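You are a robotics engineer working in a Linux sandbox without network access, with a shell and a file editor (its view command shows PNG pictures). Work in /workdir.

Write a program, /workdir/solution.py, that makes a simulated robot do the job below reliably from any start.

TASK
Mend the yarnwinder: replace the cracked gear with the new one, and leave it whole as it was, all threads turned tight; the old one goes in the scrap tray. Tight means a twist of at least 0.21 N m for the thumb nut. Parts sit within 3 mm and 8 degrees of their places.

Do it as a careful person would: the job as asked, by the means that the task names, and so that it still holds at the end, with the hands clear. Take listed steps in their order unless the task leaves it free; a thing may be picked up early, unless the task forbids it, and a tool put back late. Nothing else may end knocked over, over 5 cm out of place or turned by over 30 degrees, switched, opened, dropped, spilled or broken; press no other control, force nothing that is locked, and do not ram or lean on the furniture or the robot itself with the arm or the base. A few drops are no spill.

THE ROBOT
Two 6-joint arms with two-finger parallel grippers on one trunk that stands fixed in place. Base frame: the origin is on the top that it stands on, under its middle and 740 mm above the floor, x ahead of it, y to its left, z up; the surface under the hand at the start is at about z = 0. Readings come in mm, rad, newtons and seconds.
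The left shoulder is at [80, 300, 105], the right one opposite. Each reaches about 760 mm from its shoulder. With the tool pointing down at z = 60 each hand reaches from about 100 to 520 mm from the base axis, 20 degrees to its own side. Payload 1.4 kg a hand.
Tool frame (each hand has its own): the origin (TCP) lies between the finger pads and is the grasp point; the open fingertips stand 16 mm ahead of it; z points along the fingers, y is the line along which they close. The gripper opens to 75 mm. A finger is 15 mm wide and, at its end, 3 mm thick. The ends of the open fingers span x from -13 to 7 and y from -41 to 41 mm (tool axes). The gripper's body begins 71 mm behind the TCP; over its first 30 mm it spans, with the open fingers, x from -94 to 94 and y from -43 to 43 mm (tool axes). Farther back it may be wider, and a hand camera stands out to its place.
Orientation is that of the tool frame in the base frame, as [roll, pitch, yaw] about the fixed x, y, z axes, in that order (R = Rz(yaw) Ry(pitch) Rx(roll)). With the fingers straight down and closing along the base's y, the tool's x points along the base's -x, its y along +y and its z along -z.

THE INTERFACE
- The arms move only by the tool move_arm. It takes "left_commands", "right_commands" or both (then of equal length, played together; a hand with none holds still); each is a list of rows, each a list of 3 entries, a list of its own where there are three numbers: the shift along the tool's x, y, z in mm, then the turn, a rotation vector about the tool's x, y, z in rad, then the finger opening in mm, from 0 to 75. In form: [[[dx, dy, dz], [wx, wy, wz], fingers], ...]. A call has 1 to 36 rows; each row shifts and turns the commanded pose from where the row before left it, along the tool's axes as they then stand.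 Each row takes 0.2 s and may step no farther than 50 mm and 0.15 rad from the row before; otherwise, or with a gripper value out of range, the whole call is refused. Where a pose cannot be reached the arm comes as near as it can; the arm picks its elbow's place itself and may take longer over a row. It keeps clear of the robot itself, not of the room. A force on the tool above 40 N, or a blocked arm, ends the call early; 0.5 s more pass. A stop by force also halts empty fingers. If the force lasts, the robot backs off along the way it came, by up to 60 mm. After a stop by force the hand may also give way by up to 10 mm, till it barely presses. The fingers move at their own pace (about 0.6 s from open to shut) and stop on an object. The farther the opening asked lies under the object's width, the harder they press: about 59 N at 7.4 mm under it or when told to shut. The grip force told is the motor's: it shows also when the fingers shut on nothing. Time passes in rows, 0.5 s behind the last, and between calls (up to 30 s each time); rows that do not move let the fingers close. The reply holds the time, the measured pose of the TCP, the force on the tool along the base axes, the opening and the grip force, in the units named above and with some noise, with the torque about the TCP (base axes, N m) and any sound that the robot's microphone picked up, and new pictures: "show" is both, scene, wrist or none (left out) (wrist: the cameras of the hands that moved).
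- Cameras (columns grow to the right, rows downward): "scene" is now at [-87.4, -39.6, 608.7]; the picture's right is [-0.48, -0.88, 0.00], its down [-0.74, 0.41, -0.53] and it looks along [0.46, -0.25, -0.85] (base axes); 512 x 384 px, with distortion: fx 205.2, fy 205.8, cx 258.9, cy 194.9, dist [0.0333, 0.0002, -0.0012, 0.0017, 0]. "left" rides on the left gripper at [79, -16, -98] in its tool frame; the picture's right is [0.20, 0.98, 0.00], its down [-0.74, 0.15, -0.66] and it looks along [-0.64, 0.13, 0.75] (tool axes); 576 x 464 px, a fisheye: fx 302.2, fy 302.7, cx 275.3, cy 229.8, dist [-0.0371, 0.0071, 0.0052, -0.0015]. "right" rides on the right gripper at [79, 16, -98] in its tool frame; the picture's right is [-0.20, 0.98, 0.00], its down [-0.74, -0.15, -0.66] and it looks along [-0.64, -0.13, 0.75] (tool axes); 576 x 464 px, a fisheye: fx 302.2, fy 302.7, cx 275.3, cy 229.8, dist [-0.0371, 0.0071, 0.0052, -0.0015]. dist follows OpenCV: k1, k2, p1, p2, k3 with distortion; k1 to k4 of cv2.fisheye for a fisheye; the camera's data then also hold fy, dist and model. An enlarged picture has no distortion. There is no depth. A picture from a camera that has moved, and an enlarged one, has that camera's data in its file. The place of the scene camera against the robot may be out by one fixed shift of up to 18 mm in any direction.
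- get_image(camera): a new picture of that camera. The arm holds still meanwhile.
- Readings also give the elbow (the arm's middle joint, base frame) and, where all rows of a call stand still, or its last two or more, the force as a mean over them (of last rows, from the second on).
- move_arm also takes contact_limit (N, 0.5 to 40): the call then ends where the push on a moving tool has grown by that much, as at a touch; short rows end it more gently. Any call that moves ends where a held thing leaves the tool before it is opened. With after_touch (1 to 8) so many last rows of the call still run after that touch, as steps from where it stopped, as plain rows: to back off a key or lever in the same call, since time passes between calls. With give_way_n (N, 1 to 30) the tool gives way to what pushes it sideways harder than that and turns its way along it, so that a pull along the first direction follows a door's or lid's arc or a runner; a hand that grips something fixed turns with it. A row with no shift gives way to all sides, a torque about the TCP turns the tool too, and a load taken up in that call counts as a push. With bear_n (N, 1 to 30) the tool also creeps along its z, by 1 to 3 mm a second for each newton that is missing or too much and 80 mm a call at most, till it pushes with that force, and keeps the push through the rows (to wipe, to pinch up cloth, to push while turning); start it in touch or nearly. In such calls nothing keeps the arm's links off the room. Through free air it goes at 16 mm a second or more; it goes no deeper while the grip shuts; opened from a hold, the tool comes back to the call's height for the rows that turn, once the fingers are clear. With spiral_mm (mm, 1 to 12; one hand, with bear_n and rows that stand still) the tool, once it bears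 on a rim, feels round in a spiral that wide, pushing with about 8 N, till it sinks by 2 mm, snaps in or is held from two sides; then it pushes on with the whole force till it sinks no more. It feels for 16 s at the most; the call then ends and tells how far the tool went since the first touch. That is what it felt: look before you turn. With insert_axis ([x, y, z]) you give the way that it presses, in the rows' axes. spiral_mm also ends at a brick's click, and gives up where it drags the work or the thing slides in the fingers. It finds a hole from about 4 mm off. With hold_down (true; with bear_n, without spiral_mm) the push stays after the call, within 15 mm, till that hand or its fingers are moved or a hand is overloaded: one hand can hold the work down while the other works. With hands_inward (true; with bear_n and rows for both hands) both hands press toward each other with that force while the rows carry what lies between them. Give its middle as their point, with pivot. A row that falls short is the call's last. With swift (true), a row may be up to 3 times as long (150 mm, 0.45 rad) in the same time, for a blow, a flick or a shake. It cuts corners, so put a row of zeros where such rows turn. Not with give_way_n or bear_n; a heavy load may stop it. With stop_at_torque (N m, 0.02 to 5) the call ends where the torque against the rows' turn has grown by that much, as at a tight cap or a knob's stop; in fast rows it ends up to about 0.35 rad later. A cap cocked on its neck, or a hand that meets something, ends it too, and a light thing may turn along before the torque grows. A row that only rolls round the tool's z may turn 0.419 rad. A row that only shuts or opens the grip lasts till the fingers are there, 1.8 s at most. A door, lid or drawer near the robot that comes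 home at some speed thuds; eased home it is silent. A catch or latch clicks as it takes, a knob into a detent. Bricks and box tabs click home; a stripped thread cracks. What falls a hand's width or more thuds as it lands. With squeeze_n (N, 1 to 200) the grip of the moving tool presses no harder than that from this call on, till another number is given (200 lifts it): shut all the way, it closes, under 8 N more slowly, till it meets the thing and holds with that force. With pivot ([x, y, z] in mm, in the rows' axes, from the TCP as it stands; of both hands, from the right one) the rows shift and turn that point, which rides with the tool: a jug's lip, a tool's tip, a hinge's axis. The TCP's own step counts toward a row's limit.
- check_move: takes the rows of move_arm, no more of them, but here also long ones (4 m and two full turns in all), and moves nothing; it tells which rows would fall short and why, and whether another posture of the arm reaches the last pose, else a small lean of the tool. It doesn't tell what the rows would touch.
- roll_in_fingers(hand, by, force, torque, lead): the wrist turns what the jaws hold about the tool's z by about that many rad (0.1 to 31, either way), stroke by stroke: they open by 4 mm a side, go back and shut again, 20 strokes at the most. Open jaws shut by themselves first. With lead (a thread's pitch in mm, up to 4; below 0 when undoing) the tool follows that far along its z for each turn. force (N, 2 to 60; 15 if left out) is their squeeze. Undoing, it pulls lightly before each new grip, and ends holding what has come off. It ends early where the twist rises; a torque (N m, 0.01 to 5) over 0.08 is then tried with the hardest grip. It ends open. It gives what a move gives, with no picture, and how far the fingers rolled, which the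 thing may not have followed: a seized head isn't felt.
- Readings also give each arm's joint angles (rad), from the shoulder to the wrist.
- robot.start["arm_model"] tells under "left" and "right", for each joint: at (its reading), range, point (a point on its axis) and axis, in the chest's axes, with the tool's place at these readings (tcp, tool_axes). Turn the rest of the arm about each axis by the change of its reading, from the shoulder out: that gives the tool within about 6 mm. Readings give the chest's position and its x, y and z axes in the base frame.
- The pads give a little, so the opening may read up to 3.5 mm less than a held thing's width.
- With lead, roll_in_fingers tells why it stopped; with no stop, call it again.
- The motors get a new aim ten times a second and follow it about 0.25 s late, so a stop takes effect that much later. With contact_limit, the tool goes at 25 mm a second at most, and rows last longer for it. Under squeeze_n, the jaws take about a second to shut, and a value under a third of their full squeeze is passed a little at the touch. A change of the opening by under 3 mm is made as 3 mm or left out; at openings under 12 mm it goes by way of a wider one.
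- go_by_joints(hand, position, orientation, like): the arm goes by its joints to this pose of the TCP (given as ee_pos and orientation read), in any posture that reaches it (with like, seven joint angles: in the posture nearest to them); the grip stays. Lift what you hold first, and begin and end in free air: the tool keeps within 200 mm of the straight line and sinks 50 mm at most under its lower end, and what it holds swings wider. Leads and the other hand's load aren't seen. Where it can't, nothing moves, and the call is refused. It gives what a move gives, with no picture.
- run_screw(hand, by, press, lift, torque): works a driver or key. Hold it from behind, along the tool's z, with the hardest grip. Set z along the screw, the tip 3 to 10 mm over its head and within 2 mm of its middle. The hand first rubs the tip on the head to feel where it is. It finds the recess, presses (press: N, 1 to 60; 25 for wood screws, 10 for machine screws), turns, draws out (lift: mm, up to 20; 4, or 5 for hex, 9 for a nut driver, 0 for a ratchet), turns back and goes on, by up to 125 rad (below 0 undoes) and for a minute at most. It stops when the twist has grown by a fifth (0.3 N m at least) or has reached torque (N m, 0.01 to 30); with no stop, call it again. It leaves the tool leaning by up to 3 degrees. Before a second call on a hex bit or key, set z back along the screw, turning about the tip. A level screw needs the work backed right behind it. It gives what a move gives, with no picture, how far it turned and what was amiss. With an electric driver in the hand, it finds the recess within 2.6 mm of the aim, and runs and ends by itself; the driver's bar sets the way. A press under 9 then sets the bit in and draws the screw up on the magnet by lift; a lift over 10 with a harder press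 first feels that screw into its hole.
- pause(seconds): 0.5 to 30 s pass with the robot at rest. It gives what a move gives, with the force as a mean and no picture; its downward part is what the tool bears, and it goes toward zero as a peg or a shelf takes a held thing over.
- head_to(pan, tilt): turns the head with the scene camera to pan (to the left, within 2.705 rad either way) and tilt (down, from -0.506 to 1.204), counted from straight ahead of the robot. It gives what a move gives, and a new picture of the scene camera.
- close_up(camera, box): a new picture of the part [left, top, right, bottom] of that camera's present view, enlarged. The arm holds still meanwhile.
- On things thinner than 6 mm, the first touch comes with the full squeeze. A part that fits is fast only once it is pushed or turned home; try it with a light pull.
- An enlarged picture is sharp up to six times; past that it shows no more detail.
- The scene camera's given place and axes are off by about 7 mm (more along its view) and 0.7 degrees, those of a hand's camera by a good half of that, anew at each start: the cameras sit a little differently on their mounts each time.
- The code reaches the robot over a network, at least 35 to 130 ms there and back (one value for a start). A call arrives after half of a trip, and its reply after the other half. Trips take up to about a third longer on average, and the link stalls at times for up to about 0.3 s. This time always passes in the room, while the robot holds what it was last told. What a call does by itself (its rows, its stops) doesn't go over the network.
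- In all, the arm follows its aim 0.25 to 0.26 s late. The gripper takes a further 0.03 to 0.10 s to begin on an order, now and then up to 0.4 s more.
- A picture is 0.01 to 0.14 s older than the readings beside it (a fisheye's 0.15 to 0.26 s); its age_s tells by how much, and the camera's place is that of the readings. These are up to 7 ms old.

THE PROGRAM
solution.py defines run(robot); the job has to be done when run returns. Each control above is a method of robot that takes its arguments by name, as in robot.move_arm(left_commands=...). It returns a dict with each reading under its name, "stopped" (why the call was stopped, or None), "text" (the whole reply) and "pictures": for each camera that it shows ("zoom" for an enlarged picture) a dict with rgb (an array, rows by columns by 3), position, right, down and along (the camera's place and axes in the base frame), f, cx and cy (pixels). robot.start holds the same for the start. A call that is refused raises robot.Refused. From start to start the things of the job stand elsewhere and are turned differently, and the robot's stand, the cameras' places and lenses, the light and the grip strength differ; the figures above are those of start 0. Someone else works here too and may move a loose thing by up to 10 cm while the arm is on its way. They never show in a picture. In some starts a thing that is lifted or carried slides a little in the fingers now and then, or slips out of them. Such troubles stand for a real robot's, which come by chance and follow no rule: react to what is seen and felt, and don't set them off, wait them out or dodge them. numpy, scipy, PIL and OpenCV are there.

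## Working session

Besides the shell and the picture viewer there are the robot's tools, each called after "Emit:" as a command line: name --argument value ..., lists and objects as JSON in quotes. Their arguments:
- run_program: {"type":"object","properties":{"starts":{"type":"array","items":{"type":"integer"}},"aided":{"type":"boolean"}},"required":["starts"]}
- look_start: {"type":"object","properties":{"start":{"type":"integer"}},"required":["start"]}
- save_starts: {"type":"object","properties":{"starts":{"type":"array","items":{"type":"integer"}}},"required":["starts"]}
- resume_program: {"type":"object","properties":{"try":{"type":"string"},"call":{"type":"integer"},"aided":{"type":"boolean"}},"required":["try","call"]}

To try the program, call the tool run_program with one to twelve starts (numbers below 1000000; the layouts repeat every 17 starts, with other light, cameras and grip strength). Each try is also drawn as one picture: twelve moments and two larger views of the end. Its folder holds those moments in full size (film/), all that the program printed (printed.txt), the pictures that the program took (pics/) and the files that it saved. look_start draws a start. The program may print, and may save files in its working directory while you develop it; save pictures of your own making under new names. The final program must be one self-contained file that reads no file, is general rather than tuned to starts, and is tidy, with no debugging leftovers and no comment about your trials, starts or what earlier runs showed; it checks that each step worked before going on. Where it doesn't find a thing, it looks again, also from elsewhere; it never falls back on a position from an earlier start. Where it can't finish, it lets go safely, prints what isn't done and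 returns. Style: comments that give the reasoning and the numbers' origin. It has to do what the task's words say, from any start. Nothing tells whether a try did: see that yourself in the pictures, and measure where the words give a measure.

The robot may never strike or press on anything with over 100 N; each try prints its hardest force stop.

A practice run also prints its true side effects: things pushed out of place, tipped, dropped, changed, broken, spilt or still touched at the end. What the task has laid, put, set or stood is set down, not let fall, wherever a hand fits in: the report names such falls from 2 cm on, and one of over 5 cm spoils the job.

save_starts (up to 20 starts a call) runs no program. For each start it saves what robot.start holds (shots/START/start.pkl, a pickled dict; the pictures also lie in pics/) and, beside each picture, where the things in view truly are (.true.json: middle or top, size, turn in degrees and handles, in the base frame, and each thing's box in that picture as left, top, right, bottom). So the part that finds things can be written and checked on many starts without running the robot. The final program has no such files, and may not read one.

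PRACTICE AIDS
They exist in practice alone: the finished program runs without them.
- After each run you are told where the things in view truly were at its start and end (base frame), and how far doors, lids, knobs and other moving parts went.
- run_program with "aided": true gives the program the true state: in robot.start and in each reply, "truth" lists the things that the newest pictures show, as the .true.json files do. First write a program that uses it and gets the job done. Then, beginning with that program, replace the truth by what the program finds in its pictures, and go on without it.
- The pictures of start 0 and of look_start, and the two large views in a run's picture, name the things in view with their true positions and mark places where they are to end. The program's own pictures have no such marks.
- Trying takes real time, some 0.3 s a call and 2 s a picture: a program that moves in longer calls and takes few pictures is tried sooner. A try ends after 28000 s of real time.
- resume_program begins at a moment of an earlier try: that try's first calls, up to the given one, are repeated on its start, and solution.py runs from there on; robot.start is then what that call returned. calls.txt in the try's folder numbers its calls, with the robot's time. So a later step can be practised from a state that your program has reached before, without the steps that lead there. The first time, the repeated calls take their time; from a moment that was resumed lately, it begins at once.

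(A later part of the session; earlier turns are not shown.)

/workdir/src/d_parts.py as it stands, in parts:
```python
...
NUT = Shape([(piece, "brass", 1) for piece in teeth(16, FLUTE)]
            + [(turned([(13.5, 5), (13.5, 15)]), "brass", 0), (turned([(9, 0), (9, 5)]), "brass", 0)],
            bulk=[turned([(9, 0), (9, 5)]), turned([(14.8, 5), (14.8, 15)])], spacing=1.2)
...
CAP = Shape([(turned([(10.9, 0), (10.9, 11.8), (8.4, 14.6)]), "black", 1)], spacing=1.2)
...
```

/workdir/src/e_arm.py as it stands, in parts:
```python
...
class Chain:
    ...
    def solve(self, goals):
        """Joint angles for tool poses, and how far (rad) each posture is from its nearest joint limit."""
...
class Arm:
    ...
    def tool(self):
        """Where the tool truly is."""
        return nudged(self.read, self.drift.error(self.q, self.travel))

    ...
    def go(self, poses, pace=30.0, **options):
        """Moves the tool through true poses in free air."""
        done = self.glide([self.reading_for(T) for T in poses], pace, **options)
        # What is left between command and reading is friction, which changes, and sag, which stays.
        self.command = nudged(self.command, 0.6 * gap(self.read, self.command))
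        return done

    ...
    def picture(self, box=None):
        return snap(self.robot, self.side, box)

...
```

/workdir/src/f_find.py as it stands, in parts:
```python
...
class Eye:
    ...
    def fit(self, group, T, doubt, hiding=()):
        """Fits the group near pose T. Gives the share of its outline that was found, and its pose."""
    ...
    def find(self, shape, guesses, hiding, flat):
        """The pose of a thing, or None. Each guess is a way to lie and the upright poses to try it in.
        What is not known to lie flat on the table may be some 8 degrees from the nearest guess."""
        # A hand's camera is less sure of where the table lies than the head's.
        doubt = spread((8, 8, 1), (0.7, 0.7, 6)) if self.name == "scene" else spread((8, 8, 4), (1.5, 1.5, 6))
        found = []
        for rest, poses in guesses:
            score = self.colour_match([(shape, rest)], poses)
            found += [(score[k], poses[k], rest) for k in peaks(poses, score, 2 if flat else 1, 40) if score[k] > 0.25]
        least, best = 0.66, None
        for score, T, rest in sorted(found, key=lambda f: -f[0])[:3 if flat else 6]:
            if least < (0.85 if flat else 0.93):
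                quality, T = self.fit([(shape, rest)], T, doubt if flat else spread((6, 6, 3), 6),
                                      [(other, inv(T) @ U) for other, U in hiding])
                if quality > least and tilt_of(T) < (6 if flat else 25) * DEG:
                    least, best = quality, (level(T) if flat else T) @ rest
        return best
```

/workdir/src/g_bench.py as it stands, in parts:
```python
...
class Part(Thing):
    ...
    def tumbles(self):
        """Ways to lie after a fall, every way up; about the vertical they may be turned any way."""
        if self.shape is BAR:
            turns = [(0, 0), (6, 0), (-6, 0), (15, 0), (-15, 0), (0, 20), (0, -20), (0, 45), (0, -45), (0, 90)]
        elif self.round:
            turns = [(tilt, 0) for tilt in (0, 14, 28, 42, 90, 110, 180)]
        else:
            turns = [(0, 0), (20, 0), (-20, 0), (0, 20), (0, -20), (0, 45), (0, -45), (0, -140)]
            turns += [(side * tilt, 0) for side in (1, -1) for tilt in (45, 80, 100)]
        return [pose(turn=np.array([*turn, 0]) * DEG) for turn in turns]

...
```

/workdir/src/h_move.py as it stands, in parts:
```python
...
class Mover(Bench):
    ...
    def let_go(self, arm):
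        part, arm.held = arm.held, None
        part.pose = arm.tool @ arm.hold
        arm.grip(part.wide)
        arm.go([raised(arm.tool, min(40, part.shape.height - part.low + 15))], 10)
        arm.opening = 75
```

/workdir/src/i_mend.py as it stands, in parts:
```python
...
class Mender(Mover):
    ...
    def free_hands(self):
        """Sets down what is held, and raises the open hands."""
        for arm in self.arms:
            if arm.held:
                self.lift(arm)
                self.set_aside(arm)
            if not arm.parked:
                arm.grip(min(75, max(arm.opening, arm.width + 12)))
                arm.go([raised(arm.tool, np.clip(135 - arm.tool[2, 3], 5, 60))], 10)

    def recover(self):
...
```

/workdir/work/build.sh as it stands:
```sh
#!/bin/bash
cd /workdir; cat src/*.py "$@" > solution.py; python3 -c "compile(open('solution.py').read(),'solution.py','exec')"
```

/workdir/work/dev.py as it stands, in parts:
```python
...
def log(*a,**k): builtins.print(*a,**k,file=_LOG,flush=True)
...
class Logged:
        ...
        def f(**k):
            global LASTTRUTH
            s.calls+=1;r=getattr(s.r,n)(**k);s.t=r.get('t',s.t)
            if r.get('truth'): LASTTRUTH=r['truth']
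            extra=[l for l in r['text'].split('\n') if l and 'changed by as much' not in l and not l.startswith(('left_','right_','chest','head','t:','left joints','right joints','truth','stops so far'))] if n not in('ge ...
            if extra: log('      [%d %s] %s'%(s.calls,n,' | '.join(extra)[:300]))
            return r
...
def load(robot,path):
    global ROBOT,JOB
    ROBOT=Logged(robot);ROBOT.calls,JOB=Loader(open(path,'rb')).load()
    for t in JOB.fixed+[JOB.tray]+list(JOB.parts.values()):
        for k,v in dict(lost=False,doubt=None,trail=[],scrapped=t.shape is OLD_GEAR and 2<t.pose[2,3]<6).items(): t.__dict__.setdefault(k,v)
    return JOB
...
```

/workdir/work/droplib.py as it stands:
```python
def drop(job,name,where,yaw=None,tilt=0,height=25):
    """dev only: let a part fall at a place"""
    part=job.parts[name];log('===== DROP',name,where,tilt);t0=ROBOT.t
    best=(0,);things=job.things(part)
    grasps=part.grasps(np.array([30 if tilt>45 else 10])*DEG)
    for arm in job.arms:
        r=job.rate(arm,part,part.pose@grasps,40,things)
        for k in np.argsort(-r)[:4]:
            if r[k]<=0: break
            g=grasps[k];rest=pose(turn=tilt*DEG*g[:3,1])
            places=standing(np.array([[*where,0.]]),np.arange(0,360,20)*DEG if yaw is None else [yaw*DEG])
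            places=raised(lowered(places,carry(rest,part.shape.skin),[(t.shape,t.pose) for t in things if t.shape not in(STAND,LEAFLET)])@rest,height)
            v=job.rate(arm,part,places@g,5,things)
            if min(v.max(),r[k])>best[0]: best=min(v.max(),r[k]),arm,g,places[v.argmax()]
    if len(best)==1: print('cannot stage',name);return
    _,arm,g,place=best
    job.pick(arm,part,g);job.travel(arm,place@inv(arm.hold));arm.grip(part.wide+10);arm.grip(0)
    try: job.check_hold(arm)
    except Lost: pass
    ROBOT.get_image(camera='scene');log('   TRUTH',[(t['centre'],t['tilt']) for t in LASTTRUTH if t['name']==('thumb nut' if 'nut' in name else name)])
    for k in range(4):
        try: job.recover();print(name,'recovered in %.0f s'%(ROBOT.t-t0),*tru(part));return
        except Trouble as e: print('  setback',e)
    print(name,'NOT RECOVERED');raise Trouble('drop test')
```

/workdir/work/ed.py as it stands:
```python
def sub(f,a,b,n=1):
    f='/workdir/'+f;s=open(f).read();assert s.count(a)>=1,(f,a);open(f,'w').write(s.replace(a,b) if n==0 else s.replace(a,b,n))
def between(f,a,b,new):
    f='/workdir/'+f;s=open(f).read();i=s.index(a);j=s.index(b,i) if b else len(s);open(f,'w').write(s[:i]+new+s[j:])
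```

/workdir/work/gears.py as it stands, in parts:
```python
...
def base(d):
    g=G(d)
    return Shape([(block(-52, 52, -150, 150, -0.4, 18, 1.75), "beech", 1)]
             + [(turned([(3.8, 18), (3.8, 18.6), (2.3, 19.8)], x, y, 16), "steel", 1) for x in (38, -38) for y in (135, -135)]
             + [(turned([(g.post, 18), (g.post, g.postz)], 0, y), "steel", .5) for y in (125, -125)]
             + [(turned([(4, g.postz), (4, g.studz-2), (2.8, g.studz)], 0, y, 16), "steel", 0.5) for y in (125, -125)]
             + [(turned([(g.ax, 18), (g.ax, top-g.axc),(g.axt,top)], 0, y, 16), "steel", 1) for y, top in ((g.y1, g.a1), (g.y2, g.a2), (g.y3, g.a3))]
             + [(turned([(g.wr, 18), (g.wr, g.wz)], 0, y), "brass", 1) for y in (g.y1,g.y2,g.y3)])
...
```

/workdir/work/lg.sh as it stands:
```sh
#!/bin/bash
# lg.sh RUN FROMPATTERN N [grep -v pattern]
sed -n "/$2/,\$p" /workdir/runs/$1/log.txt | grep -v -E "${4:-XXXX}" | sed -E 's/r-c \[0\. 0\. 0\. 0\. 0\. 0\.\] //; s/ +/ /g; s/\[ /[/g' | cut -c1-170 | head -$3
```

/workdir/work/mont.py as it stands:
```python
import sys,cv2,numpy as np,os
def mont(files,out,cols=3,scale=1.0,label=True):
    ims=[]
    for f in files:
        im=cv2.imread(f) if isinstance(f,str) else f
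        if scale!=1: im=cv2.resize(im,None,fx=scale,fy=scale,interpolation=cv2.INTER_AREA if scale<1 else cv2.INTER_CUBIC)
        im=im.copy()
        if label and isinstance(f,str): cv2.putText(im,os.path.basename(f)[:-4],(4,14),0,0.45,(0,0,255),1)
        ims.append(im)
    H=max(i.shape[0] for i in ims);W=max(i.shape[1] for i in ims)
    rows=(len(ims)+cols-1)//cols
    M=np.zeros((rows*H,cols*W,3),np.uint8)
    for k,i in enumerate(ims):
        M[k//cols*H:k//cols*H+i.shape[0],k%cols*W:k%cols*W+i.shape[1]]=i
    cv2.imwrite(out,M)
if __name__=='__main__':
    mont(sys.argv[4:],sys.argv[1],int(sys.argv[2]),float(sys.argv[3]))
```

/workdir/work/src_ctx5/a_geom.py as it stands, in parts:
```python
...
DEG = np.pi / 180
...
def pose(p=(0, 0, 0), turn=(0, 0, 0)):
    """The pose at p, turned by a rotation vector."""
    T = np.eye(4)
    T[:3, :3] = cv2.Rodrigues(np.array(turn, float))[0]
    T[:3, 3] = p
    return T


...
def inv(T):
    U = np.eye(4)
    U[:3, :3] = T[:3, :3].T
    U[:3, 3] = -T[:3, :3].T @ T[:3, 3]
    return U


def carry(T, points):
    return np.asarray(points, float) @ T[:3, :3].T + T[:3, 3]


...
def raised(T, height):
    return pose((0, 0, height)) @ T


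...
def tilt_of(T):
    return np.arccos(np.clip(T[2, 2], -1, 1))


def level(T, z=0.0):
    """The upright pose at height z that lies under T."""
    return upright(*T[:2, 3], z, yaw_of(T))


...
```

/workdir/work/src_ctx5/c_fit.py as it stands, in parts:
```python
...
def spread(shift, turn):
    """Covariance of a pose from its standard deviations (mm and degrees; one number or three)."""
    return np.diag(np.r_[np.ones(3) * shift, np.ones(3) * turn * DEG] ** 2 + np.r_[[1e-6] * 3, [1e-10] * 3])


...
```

```bash
cd /workdir && work/lg.sh 020_start15 "DROP" 140 'travel|reach_for|close_on|lift |BASE|above seat|checkpoint' | cut -c1-150
```

```text
===== DROP left nut [285.56 -134.25] 0
 fit2 NUT q0.94 len78 [-0.1 -0.5 -1.1 -0. 0. -0.4]
 #247 left nut at [319.9 191.9 -1.1] est-true [1.3 0.2 -1.6] yaw -90.3/45 tilt 0.0/0
 fit4 NUT q0.85 len135 [-0.1 0.8 0.2 -0. -0. 0.5]
 #250 left nut at [320.7 192. -0.8] est-true [2.1 0.2 -1.3] yaw -89.8/45 tilt 0.0/0
 fit6 NUT q0.99 len139 [-0.1 0.2 -0.2 0. 0.6 0. ]
 #255 left nut at [322.2 191.7 40. ] est-true [1.6 0.9 -0.5] yaw -89.9/45 tilt 0.3/0
 TRUTH [([283.0, -133.0, 26.0], 0), ([151.0, -81.0, 8.0], 0)]
 TROUBLE #259 t545 l [284.4 -130.8 60.3] yaw -50 lean 11 r-c [0.5 0.3 0.7 -0.1 -0.4 0.1] F [-0. 0. -0.] Mz 0.0 w 0.0
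 LOST left nut at [287. -134. 39.]
 [261 move_arm] left hand out of reach, approached as far as the arm can: row 6 (row 6: joint 4 at its end (1 is at the shoulder); short by 9.0 mm and
 fit8 NUT q0.56 len60 [1.8 3.8 -1.5 -0.3 -8.8 -3.6]
 fit9 NUT q0.68 len103 [5.7 -3.5 0.3 34.2 -8.2 9.5]
 fit10 NUT q0.93 len152 [-0.2 5.7 0.7 -1.1 -0.1 8.2]
 #267 spot left nut by right: True [282.8 -137. 18.7] est-true [-0.6 0.4 0.2] yaw -51.6/16 tilt 1.1/0
 fit12 NUT q0.90 len144 [0.4 -0.3 -0.6 -1. -0.1 1. ]
 #270 left nut at [282.9 -137.4 18.1] est-true [-0.5 -0. -0.5] yaw -50.6/16 tilt 2.1/0
 fit14 NUT q0.91 len145 [-0.2 0.2 -0.2 0.5 1. -1.5]
 #273 left nut at [282.9 -137.2 17.8] est-true [-0.4 0.1 -0.7] yaw -52.1/16 tilt 1.8/0
 FOUND left nut [282.9 -137.2 17.8] est-true [-0.4 0.1 -0.7] yaw -52.1/16 tilt 1.8/0
 fit16 NUT q0.93 len56 [-0. -0.3 -1.5 -1.3 -0.2 0.5]
 #277 left nut at [282.6 -137.4 16.3] est-true [-0.6 0.1 -2.2] yaw -51.6/16 tilt 2.9/0
 fit18 NUT q0.91 len113 [-0. -0.1 0. 0.3 -0. -0.1]
 #280 left nut at [282.5 -137.4 16.3] est-true [-0.8 -0. -2.2] yaw -51.7/16 tilt 2.7/0
 fit20 NUT q0.98 len122 [-0. 0.1 0.4 0.3 0.4 -0.7]
 #286 left nut at [283.2 -139.1 56.5] est-true [-0.1 -0.7 -2. ] yaw -51.1/16 tilt 2.2/0
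 fit21 CRANK q0.32 len29 [-5.1 -23.9 -0.2 -0.2 0.1 -6.2]
 fit22 CRANK q0.32 len20 [4.2 13.6 -0.2 0.1 -0. -6.1]
 fit24 CRANK q0.07 len3 [-4.2 13.3 3.5 0. -0.1 -0.9]
 fit25 CRANK q0.03 len1 [14.4 -0.8 -3.7 -0. -0.2 -0.4]
 fit27 NUT q0.91 len55 [-0.3 -0.1 0.5 -0.2 -0.1 0.8]
 #294 left nut at [215.4 228.3 39.7] est-true [-0.2 0.6 0.2] yaw 88.4/156 tilt 0.2/2
 touch #296 t606 l [215.6 226.7 21.9] yaw -31 lean 20 F [-4. 1. -1.] Mz -0.05 w 28.8
 fit29 NUT q0.83 len51 [-0. -0.8 -0.5 -0. -0. 2.2]
 #299 left nut at [213.6 228.6 -0.5] est-true [-0. 0.8 -1. ] yaw 91.9/159 tilt 0.0/0
PRINT left nut recovered in 610 s est-true [-0. 0.8 -0.5] yaw 91.9/159 tilt 0.0/0
===== DROP axle cap [236.23 142.53] 62
 fit31 CAP q1.00 len59 [-1.1 -0.9 -0.6 -0. -0. -0. ]
 #301 axle cap at [235.7 141.2 -0.6] est-true [-0.9 -0.5 -1.3] yaw 30.0/30 tilt 0.0/0
 fit33 CAP q1.00 len115 [-0.1 -0.4 0. -0. 0. -0. ]
 #304 axle cap at [235.8 140.9 -0.5] est-true [-0.8 -0.9 -1.2] yaw 30.0/30 tilt 0.0/0
 fit35 CAP q1.00 len68 [-0.5 0.3 -0.4 -0.1 -1. 0. ]
 #309 axle cap at [236.7 139.6 39.6] est-true [-0.9 -1. -1.1] yaw 30.0/30 tilt 1.2/0
 TRUTH [([244.0, 148.0, 35.0], 62)]
 TROUBLE #313 t634 l [249.3 146.9 43.9] yaw 19 lean 33 r-c [0. -0.5 -0.5 -0.1 -0.1 -0.2] F [-0. 0. -0.] Mz -0.04 w 1.1
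 LOST axle cap at [236. 143. 29.]
 fit37 CAP q0.74 len83 [1.1 0.3 0.6 -12. 2.7 -1.6]
 fit38 CAP q0.61 len68 [-0.5 -0. 0.8 5.8 -6.7 15.2]
 fit39 CAP q0.89 len112 [0.7 -0.3 0.9 -1.8 -2. 1.3]
 fit40 CAP q0.63 len72 [-2.4 -1.2 0.3 -0.4 1.6 2.2]
 fit41 CAP q0.92 len104 [-0.4 -1.4 0.3 -9.9 -3.3 -1.8]
 fit42 CAP q0.90 len112 [-0.1 -0.4 0.5 -5. 2.5 1.3]
 #323 spot axle cap by left: True [262.9 126.8 5.3] est-true [16.3 -15.7 -22.7] yaw -111.7/177 tilt 18.5/62
 fit44 CAP q0.90 len106 [0.4 -0.7 -0.5 -6.9 8.3 1.9]
 #326 axle cap at [262.2 126.6 4.6] est-true [16.1 -17.2 -23.2] yaw -108.7/177 tilt 11.9/62
 fit46 CAP q0.88 len110 [-0. -0.4 -1.4 -9.1 -4.8 -0.3]
 #329 axle cap at [262.2 126.8 3.2] est-true [17.4 -16.8 -24.5] yaw -109.1/177 tilt 2.2/62
 FOUND axle cap [262.2 126.8 3.2] est-true [17.4 -16.8 -24.5] yaw -109.1/177 tilt 2.2/62
 fit48 CAP q0.90 len39 [0.4 1. -1.1 -1.9 0.3 -0. ]
 #333 axle cap at [263.1 126. 2.1] est-true [18.5 -17.7 -25.6] yaw -109.2/177 tilt 0.4/62
 fit50 CAP q0.64 len57 [-0. -0.1 -0.1 -0.3 0. 0. ]
 #336 axle cap at [263. 126.1 2. ] est-true [18.5 -17.6 -25.7] yaw -109.2/177 tilt 0.4/62
 fit52 CAP q0.99 len62 [-1.8 0.3 -1. 0.2 -0.5 0.2]
 #343 axle cap at [263.1 126.4 43.2] est-true [0.6 -0.4 4.5] yaw -109.4/120 tilt 0.8/180
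 fit53 NUT q0.93 len151 [-0.3 -1.3 -0. 0. 0. 5.3]
 #346 spot right nut by scene: True [151.7 -85.3 0. ] est-true [0.1 -0.1 -0.5] yaw 5.3/75 tilt 0.0/0
 fit55 CRANK q0.86 len171 [-7.8 -14.9 0.4 0. 0.1 -14.5]
 #348 spot crank by right: True [155.3 -23.5 0. ] est-true [1.1 -0.4 -0.8] yaw 0.5/-1 tilt 0.0/0
 fit57 CAP q1.00 len33 [0.1 -0.2 0.3 0.1 -0.4 0. ]
 #349 axle cap at [240. 142. 38.1] est-true [0.5 -0.8 3.4] yaw -90.7/139 tilt 0.9/179
 touch #351 t689 r [232.7 145.4 21. ] yaw -180 lean 22 F [-0. -3. 0.] Mz -0.01 w 20.7
 fit59 CAP q0.87 len42 [-2.7 -2. 0.3 -0. -0. 0. ]
 #354 axle cap at [236.2 148.2 0.3] est-true [-0.4 0.4 -0.4] yaw -89.9/140 tilt 0.0/178
PRINT axle cap recovered in 83 s est-true [-0.4 0.4 -0.7] yaw -89.9/140 tilt 0.0/178
===== DROP double gear [265.56 -104.25] 0
 fit61 DOUBLE q0.99 len148 [0.5 -0.3 0.7 -0.3 0.2 0. ]
 #356 double gear at [140. 60.2 0.7] est-true [-0.5 -0.4 0.2] yaw 0.3/0 tilt 0.4/0
 fit63 DOUBLE q0.96 len253 [-0.5 -0.4 0.5 -0.2 -0. 0.1]
 #359 double gear at [139.5 59.8 1.2] est-true [-1. -0.8 0.7] yaw 0.5/0 tilt 0.6/0
 fit65 DOUBLE q0.97 len219 [-0.2 0. -0.1 -0.1 0.4 -0.2]
 #366 double gear at [139.6 60.8 38.9] est-true [-0.8 0.3 38.4] yaw 0.5/0 tilt 1.2/0
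 TRUTH [([140.0, 65.0, 18.0], 0)]
 TROUBLE #370 t717 r [262.7 -104. 80.6] yaw 39 lean 10 r-c [-1.1 0.1 -0.7 -0.1 0.4 -0.1] F [0. 0. -1.] Mz -0.03 w 0.0
 LOST double gear at [262. -104. 41.]
 fit67 DOUBLE q0.95 len302 [-4.2 6.7 3.1 12.3 -4.3 -2.4]
 #375 spot double gear by right: True [247.9 -91.8 49.1] est-true [111.3 -152.6 14.1] yaw -108.5/0 tilt 166.9/0
 fit69 DOUBLE q0.95 len270 [1. 0.6 -0.6 0.1 0.2 0. ]
 #378 double gear at [247.5 -93. 49.6] est-true [110.9 -153.8 14.6] yaw -109.9/0 tilt 166.7/0
 fit71 DOUBLE q0.95 len337 [-1.3 -0.3 0.9 0.2 -0.4 -0.1]
 #381 double gear at [247.6 -91.7 48.7] est-true [111. -152.4 13.7] yaw -106.2/0 tilt 166.7/0
 FOUND double gear [247.6 -91.7 48.7] est-true [111. -152.4 13.7] yaw -106.2/0 tilt 166.7/0
PRINT setback no hand can take the double gear where it has fallen
 TROUBLE #381 t733 r [180.3 -98.2 172.7] yaw 14 lean 10 r-c [-0.4 0.1 0.2 0.2 0.2 0.3] F [-1. -2. -2.] Mz 0.03 w 75.0
PRINT setback no hand can take the double gear where it has fallen
 TROUBLE #383 t736 r [179.8 -97.8 178.1] yaw 14 lean 10 r-c [-0.2 0.1 0.2 -0. 0. -0. ] F [-2. -3. -3.] Mz -0.01 w 75.0
PRINT setback no hand can take the double gear where it has fallen
 TROUBLE #385 t739 r [179.7 -97.3 183.3] yaw 14 lean 10 r-c [-0.1 0.2 0. 0. -0. 0. ] F [-2. -3. -3.] Mz 0.02 w 75.0
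PRINT setback no hand can take the double gear where it has fallen
PRINT double gear NOT RECOVERED
Traceback (most recent call last):
 File "solution.py", line 2182, in run
 try: f(robot)
 ~^^^^^^^
 File "solution.py", line 2220, in run
 drop(job,'double gear',at(-55,-70))
 ~~~~^^^^^^^^^^^^^^^^^^^^^^^^^^^^^^^
 File "solution.py", line 2212, in drop
 print(name,'NOT RECOVERED');raise Trouble('drop test')
 ^^^^^^^^^^^^^^^^^^^^^^^^^^
<run_path>.Trouble: drop test

PRINT FAILED Trouble('drop test')
```

View /workdir/runs/020_start15/film.png

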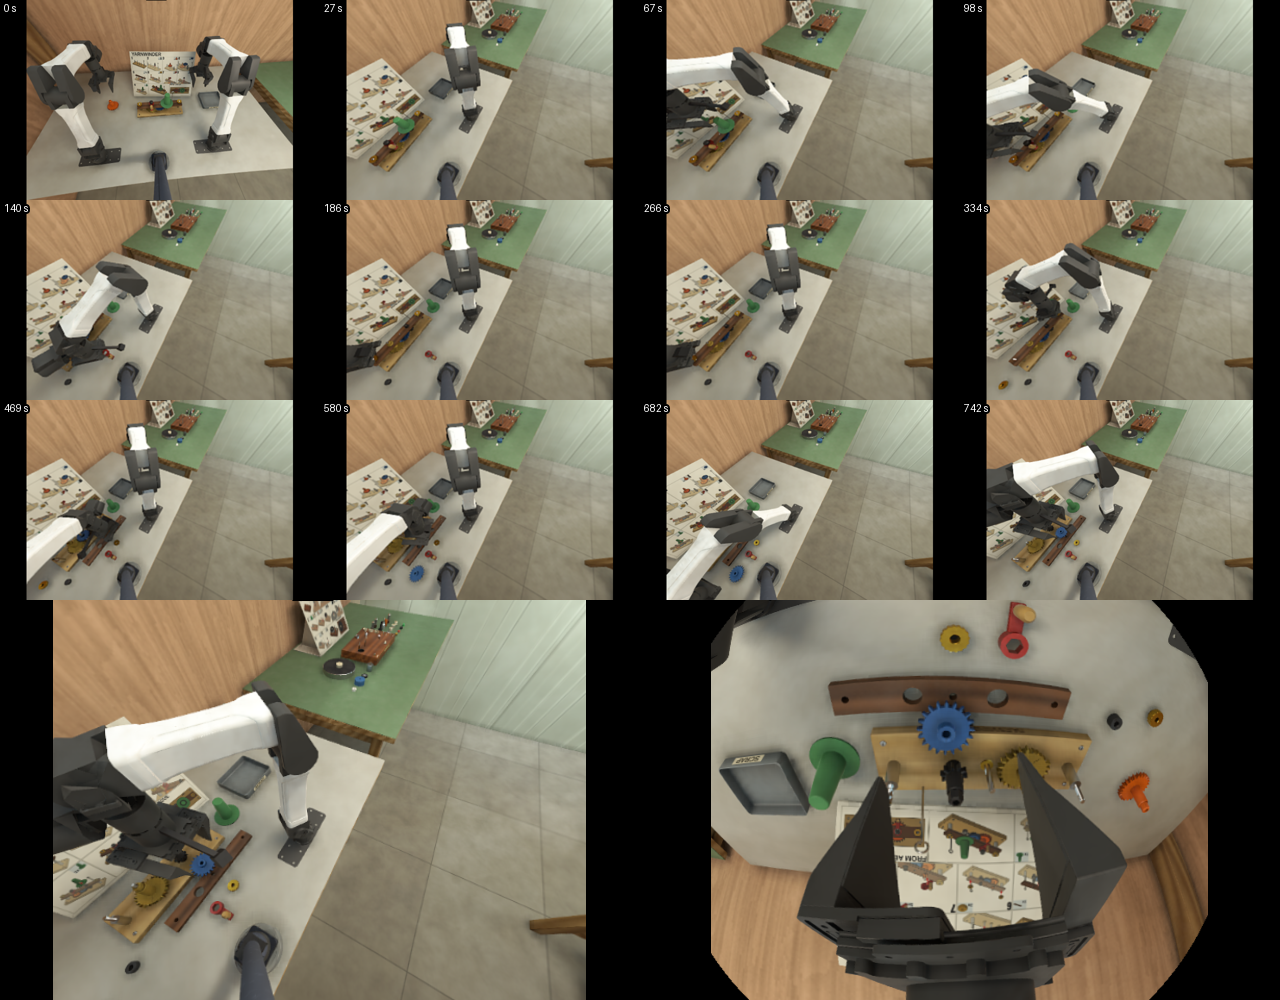

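```bash
cd /workdir && cat > /tmp/e.py <<'EOF'
exec(open('/workdir/work/ed.py').read())
sub('src/g_bench.py','''            turns = [(tilt, 0) for tilt in (0, 14, 28, 42, 90, 110, 180)]
''','''            # Only the two small parts can come to lie on their heads.
            turns = [(tilt, 0) for tilt in (0, 14, 28, 42) + ((90, 180) if self.shape in (CAP, NUT) else (110,))]
''')
between('src/f_find.py','        least, best = 0.66, None',None,'''        least, best = 0.66, None
        for score, T, rest in sorted(found, key=lambda f: -f[0])[:3 if flat else 6]:
            if least < (0.85 if flat else 0.97):
                quality, T = self.fit([(shape, rest)], T, doubt if flat else spread((6, 6, 3), 6),
                                      [(other, inv(T) @ U) for other, U in hiding])
                # Of two ways to lie that fit alike, the more upright is the likelier.
                quality -= 0.012 * tilt_of(rest)
                if quality > least and tilt_of(T) < (6 if flat else 20) * DEG:
                    least, best = quality, (level(T) if flat else T) @ rest
        return best
''')
sub('src/i_mend.py','''                arm.go([raised(arm.tool, np.clip(135 - arm.tool[2, 3], 5, 60))], 10)
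''','''                self.rise(arm, min(60, 135 - arm.tool[2, 3]))
''')
sub('src/h_move.py','''        arm.go([raised(arm.tool, min(40, part.shape.height - part.low + 15))], 10)
        arm.opening = 75
''','''        self.rise(arm, min(40, part.shape.height - part.low + 15))
        arm.opening = 75

    @staticmethod
    def rise(arm, height):
        """Raises the hand by a height, or as far as its wrist lets it."""
        steps = np.arange(5, height + 5, 5)
        joints = arm.chain.solve([raised(arm.read, step) for step in np.r_[0, steps]])[1]
        steps = steps[joints[1:] > min(0.01, joints[0])]
        if len(steps):
            arm.go([raised(arm.tool, steps[-1])], 10)
''')
sub('work/droplib.py',"ROBOT.get_image(camera='scene');log('   TRUTH'","arm.picture();log('   TRUTH'")
EOF
python3 /tmp/e.py; cat > work/ex8.py <<'EOF'
KEEP=2
@guarded
def run(robot):
    job=load(robot,'/workdir/runs/019_start15/ck_07.pkl');P=job.parts;W=job.base.pose
    at=lambda x,y:carry(W,(x,y,0))[:2]
    drop(job,'double gear',at(-55,-70))
    drop(job,'crank',at(-50,105))
    drop(job,'yarn cone',at(-60,-110),height=20)
    drop(job,'left nut',P['left nut'].pose[:2,3],tilt=62,height=20)
    drop(job,'axle cap',P['axle cap'].pose[:2,3],tilt=62,height=20)
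    drop(job,'bridge bar',at(-125,0),yaw=-8,height=20)
EOF
work/build.sh work/dev.py work/droplib.py work/ex8.py
```

```text
(no output)
```

Emit:
resume_program --try "019_start15" --call 244 --aided true

```text
start 15: the program ran to its end; ended at 645 s after 100 calls; force stops 0; side effects: none; picture: runs/021_start15/film.png
truly, at the start (base frame, mm): new gear middle [377.0, 291.0, 32.0], turned 156.0 degrees; double gear middle [320.0, -30.0, 38.0], turned -90.0 degrees; bridge bar middle [320.0, -30.0, 62.0], turned -90.0 degrees; crank middle [303.0, 22.0, 91.0], turned -90.0 degrees; yarn cone middle [320.0, -75.0, 112.0], turned -90.0 degrees; thumb nut middle [320.0, 95.0, 74.0], turned -90.0 degrees; thumb nut middle [320.0, -155.0, 74.0], turned -90.0 degrees; axle cap middle [320.0, 22.0, 93.0], turned -90.0 degrees; cracked gear middle [320.0, 22.0, 52.0], turned -90.0 degrees; scrap top [360.0, -400.0, 4.0], turned -90.0 degrees; scrap tray middle [360.0, -400.0, 14.0], turned -90.0 degrees; leaflet middle [527.0, -68.0, 133.0], turned -95.0 degrees
truly, at the end (base frame, mm): new gear middle [377.0, 291.0, 32.0], turned 156.0 degrees; double gear middle [140.0, -155.0, 18.0], turned -157.0 degrees; cone pinion middle [320.0, -75.0, 52.0], turned -78.0 degrees; bridge bar middle [220.0, -80.0, 6.0], turned -91.0 degrees; crank middle [245.0, 89.0, 12.0], turned 128.0 degrees; yarn cone middle [319.0, -247.0, 43.0], turned -121.0 degrees; thumb nut middle [318.0, 196.0, 8.0], turned -45.0 degrees; thumb nut middle [151.0, -81.0, 8.0], turned -15.0 degrees; axle cap middle [236.0, 146.0, 8.0], turned -60.0 degrees; cracked gear middle [320.0, 22.0, 52.0], turned -83.0 degrees; scrap top [360.0, -400.0, 4.0], turned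 -90.0 degrees; scrap tray middle [360.0, -400.0, 14.0], turned -90.0 degrees; leaflet middle [527.0, -68.0, 133.0], turned -95.0 degrees
#302 double gear recovered in 582 s est-true [-0.8 -0.3 -0.5] yaw -120.5/-67 tilt 0.0/0
#341   setback no hand can take the crank where it has fallen
#342   setback no hand can take the crank where it has fallen
#343   setback no hand can take the crank where it has fallen
#344   setback no hand can take the crank where it has fallen
#344 crank NOT RECOVERED
#344 FAILED Trouble('drop test')
```

```bash
cd /workdir && work/lg.sh 021_start15 "DROP crank" 32 'travel|reach_for|close_on|lift |BASE|above seat|checkpoint' | cut -c1-150; f=$(ls runs/021_start15/pics/*zoom.png | tail -2); python3 work/mont.py work/a.png 2 0.7 $f
```

```text
===== DROP crank [270.59 70.75] 0
 fit37 CRANK q0.91 len76 [0.1 0.2 -0.4 0. 0.3 -0.2]
 #304 crank at [154.1 -23.3 -0.4] est-true [0. 0.2 -1.1] yaw -0.8/-1 tilt 0.3/0
 fit39 CRANK q0.89 len179 [0.2 -0.1 -0. -0.1 0.1 0.2]
 #307 crank at [154.3 -23.4 -0.4] est-true [0.3 0. -1.1] yaw -0.6/-1 tilt 0.4/0
 fit41 CRANK q0.85 len155 [2.4 -0.5 0.8 0.9 0.2 -2. ]
 #312 crank at [153.5 -23.7 37.4] est-true [0.2 2.5 -1.5] yaw 1.3/2 tilt 1.0/0
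 TRUTH [([245.0, 89.0, 12.0], 92)]
 TROUBLE #316 t603 r [273. 72.9 63.8] yaw 47 lean 11 r-c [0.7 0.8 0.5 0.1 -0.3 -0.2] F [-1. -1. 0.] Mz -0.05 w 0.0
 LOST crank at [273. 72. 44.]
 fit43 CRANK q0.40 len46 [2.8 -2.4 -2. -1.5 -10.9 -7.8]
 fit44 CRANK q0.41 len42 [8. -3.8 -1.6 -7. -6. -1.2]
 fit45 CRANK q0.38 len52 [1. 8.4 1.1 10.7 -2.4 3.9]
 fit46 CRANK q0.24 len35 [-14.3 6.4 2. -5. -0.7 -16.4]
 fit47 CRANK q0.23 len36 [-0. 7.9 0.6 7.7 -2.2 11.2]
 fit48 CRANK q0.10 len14 [2.4 5. 1.5 -6. 11.9 -7.3]
 fit50 CRANK q0.31 len32 [5.2 -5.3 -0.5 0.1 0.5 3.4]
 fit51 CRANK q0.36 len55 [14. -7.4 -1.4 4.4 -0.9 -6.9]
 fit52 CRANK q0.31 len46 [3.3 -2.5 0. 8.5 -4.5 -15. ]
 fit53 CRANK q0.75 len146 [5.2 -2.3 -2.1 5.3 -2.1 -4.8]
 fit54 CRANK q0.32 len41 [5.9 3.3 0.8 5.2 7.9 -10.1]
 fit55 CRANK q0.55 len40 [-11.4 -4.7 1.3 -3.5 5.6 -1.7]
 #335 spot crank by left: True [246.3 58.4 14.8] est-true [-0.5 0.5 0.5] yaw -37.5/-142 tilt 94.6/92
 fit57 CRANK q0.91 len186 [-0.7 -1.9 -1.5 1.2 2.1 -6.5]
 #338 crank at [244.9 57.7 16.7] est-true [-0.9 -0.3 1.1] yaw -46.1/-142 tilt 93.2/92
 fit59 CRANK q0.73 len115 [-0.2 0.6 1.3 0.1 -0.4 0.7]
 #341 crank at [245.6 58.8 16. ] est-true [-0.4 0.8 0.5] yaw -45.0/-142 tilt 93.2/92
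 FOUND crank [245.6 58.8 16. ] est-true [-0.4 0.8 0.5] yaw -45.0/-142 tilt 93.2/92
PRINT setback no hand can take the crank where it has fallen
 TROUBLE #341 t640 l [166.4 122.3 153.3] yaw -38 lean 10 r-c [-0.5 -1.2 -0.3 -0.2 0.2 0.2] F [2. -2. 2.] Mz 0.02 w 74.8
PRINT setback no hand can take the crank where it has fallen
 TROUBLE #342 t642 l [166.4 122.4 153.2] yaw -38 lean 10 r-c [-0.5 -1.1 -0.4 -0.1 0.3 0.2] F [2. -2. 2.] Mz 0.03 w 74.8
```

View /workdir/work/a.png

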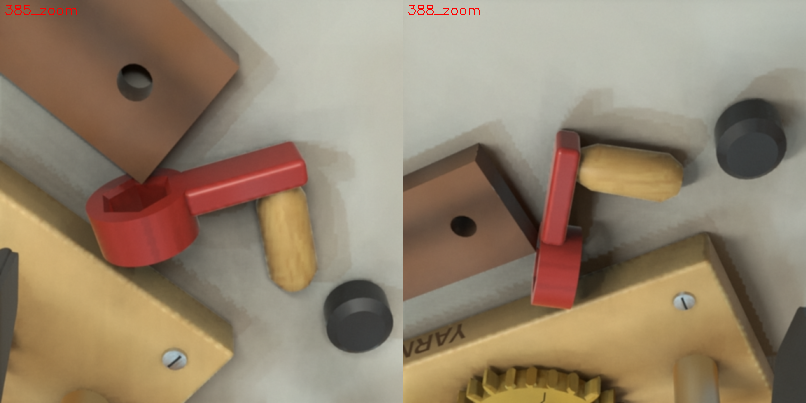

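```bash
cd /workdir && cat > work/ex8.py <<'EOF'
KEEP=2
@guarded
def run(robot):
    job=load(robot,'/workdir/runs/019_start15/ck_07.pkl');P=job.parts;W=job.base.pose
    at=lambda x,y:carry(W,(x,y,0))[:2]
    drop(job,'left nut',P['left nut'].pose[:2,3],tilt=58,height=10)
    drop(job,'bridge bar',at(-150,-10),yaw=0,height=20)
    drop(job,'yarn cone',at(-75,-130),height=20)
    drop(job,'axle cap',P['axle cap'].pose[:2,3],tilt=62,height=5)
    drop(job,'crank',P['crank'].pose[:2,3],tilt=55,height=10)
EOF
work/build.sh work/dev.py work/droplib.py work/ex8.py
```

```text
(no output)
```

Emit:
resume_program --try "019_start15" --call 244 --aided true

```text
start 15: the program ran to its end; ended at 744 s after 125 calls; force stops 0; side effects: none; picture: runs/022_start15/film.png
truly, at the start (base frame, mm): new gear middle [377.0, 291.0, 32.0], turned 156.0 degrees; double gear middle [320.0, -30.0, 38.0], turned -90.0 degrees; bridge bar middle [320.0, -30.0, 62.0], turned -90.0 degrees; crank middle [303.0, 22.0, 91.0], turned -90.0 degrees; yarn cone middle [320.0, -75.0, 112.0], turned -90.0 degrees; thumb nut middle [320.0, 95.0, 74.0], turned -90.0 degrees; thumb nut middle [320.0, -155.0, 74.0], turned -90.0 degrees; axle cap middle [320.0, 22.0, 93.0], turned -90.0 degrees; cracked gear middle [320.0, 22.0, 52.0], turned -90.0 degrees; scrap top [360.0, -400.0, 4.0], turned -90.0 degrees; scrap tray middle [360.0, -400.0, 14.0], turned -90.0 degrees; leaflet middle [527.0, -68.0, 133.0], turned -95.0 degrees
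truly, at the end (base frame, mm): double gear middle [117.0, 53.0, 18.0], turned -69.0 degrees; cone pinion middle [320.0, -75.0, 52.0], turned -78.0 degrees; bridge bar middle [179.0, -36.0, 15.0], turned -93.0 degrees; crank middle [137.0, -19.0, 22.0], turned -91.0 degrees; yarn cone middle [319.0, -247.0, 43.0], turned -121.0 degrees; thumb nut middle [320.0, 200.0, 8.0], turned 150.0 degrees; thumb nut middle [151.0, -81.0, 8.0], turned -15.0 degrees; axle cap middle [236.0, 146.0, 8.0], turned -60.0 degrees; cracked gear middle [320.0, 22.0, 52.0], turned -83.0 degrees; scrap top [360.0, -400.0, 4.0], turned -90.0 degrees; scrap tray middle [360.0, -400.0, 14.0], turned -90.0 degrees; leaflet middle [527.0, -68.0, 133.0], turned -95.0 degrees
#275 left nut recovered in 566 s est-true [ 0.7  0.6 -0.5] yaw 104.5/-120 tilt 0.0/0
#309   setback the bridge bar is not where it was
#329   setback the bridge bar is not where it was
#349   setback the bridge bar is not where it was
#369   setback the bridge bar is not where it was
#369 bridge bar NOT RECOVERED
#369 FAILED Trouble('drop test')
```

```bash
cd /workdir && work/lg.sh 022_start15 "DROP bridge" 44 'travel|reach_for|close_on|lift |above seat|checkpoint' | cut -c1-150; ls runs/022_start15/pics | grep png | tail -8 | tr '\n' ' '
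```

```text
===== DROP bridge bar [170.57 -44.24] 0
 fit18 BASE q0.95 len173 [-0.6 -0.6 -0.2 0. -0. -0.1]
 fit19 BAR q0.74 len226 [0.3 0.4 -0.2 0.2 0.2 -0.1]
 #277 bridge bar at [221.7 -84.6 -0.2] est-true [0.1 -0.4 -0.7] yaw -0.7/-1 tilt 0.3/0
 fit20 BASE q0.95 len189 [1.2 1.8 0.2 0.1 0.1 0.3]
 fit21 BAR q0.77 len373 [0.2 -1.3 -0.2 -0. -0.1 0. ]
 #280 bridge bar at [221.8 -85.9 -0.4] est-true [0.3 -1.6 -0.9] yaw -0.7/-1 tilt 0.2/0
 fit22 BASE q0.91 len236 [-0.3 -0.3 1. -0.2 -0.1 -0.1]
 fit23 BAR q0.91 len369 [-1. 0.1 0.3 -0.2 -0.3 0.1]
 #285 bridge bar at [222.3 -87. 35.6] est-true [-0.3 -0.8 -0.9] yaw -0.7/-1 tilt 0.1/0
 TRUTH [([179.0, -36.0, 15.0], 28)]
 TROUBLE #289 t588 l [171.8 -40.9 56.4] yaw -91 lean 9 r-c [0.8 0.7 -1.1 0.1 -0.1 -0.2] F [1. -3. -0.] Mz -0.02 w 0.0
 LOST bridge bar at [172. -43. 39.]
 fit24 BASE q0.90 len272 [0.3 1. 0.6 0.3 0.1 -0.1]
 fit25 BAR q0.95 len622 [9.1 13.4 -13.6 -0.5 7.6 -2.6]
 fit26 BAR q0.38 len283 [-4.4 2.7 0.3 -1. 8.8 -0.6]
 fit27 BAR q0.95 len609 [10.5 1.3 -13.9 -0.5 -18. -2.3]
 fit28 BAR q0.40 len286 [-2.5 4.6 -2.8 -8.1 1.1 -6.2]
 fit29 BAR q0.34 len285 [-5.5 4.4 1.4 7.6 -0.4 8.7]
 fit30 BAR q0.44 len307 [0.2 8.3 -3.6 -5. 30.5 0.2]
 #300 spot bridge bar by right: True [175.3 -42.7 13.8] est-true [-1.8 -2.6 3.7] yaw -3.5/-3 tilt 27.6/28
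 fit31 BASE q0.91 len412 [1.3 -0.6 0.9 0.2 -0.1 -0.6]
 fit32 BAR q0.81 len593 [4.4 4.2 -4.3 0.5 -1. 0.7]
 #303 bridge bar at [177.4 -38.7 7.9] est-true [0.3 1.4 -2.2] yaw -2.9/-3 tilt 26.6/28
 fit33 BASE q0.89 len510 [-0.2 -0.4 0.7 0. -0.1 -0.1]
 fit34 BAR q0.90 len589 [-0.9 -1.2 1.3 -0.1 0.3 -0.1]
 #306 bridge bar at [177.1 -39.9 9.5] est-true [0. 0.2 -0.6] yaw -3.0/-3 tilt 26.9/28
 FOUND bridge bar [177.1 -39.9 9.5] est-true [0. 0.2 -0.6] yaw -3.0/-3 tilt 26.9/28
 fit35 BASE q0.94 len99 [-1.1 0.8 0.3 0.2 0.1 0.1]
 fit36 BAR q0.42 len92 [0.6 -0.1 -1.6 3.2 1.5 1.2]
 #309 bridge bar NOT at [177.1 -39.9 9.5] est-true [0. 0.2 -0.6] yaw -3.0/-3 tilt 26.9/28
PRINT setback the bridge bar is not where it was
 TROUBLE #309 t627 l [191.3 -36.4 66.7] yaw -92 lean 28 r-c [1.9 1.1 0.5 0.2 -0.4 0.4] F [-0. 0. 2.] Mz 0.05 w 75.0
 LOST bridge bar at [177. -40. 10.]
 fit37 BASE q0.93 len311 [-0.1 -0.3 0.4 0. 0.1 -0. ]
 fit38 BAR q0.94 len619 [10.9 3. -9.7 -0. -18. 0. ]
 fit39 BAR q0.94 len613 [9.6 16. -9.4 -0.3 7.3 -0.1]
 fit40 BAR q0.40 len288 [-3. 4.8 -1.9 -1.1 10.3 -4.5]
 fit41 BAR q0.29 len246 [0.8 -6.7 -1.5 9.3 2.5 4.5]
 fit42 BAR q0.76 len505 [8.8 -0.5 -9.3 -5.6 27.5 -5.4]
 fit43 BAR q0.36 len282 [-5.6 2.8 4.2 12.4 4.3 9.1]
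 #320 spot bridge bar by right: True [177.1 -39.6 9.9] est-true [-0. 0.5 -0.2] yaw -3.0/-3 tilt 27.0/28
 fit44 BASE q0.93 len445 [0.5 0.1 0.2 0.1 0. 0. ]
 fit45 BAR q0.78 len571 [1.4 0.9 -2. 0.2 -0.7 0.2]
407_zoom.png 408_zoom.png 409_zoom.png 411_right.png 412_zoom.png 414_right.png 415_zoom.png 418_left.png 
```

```bash
cd /workdir && python3 work/fv.py 022_start15:36 022_start15:34
```

```text
(no output)
```

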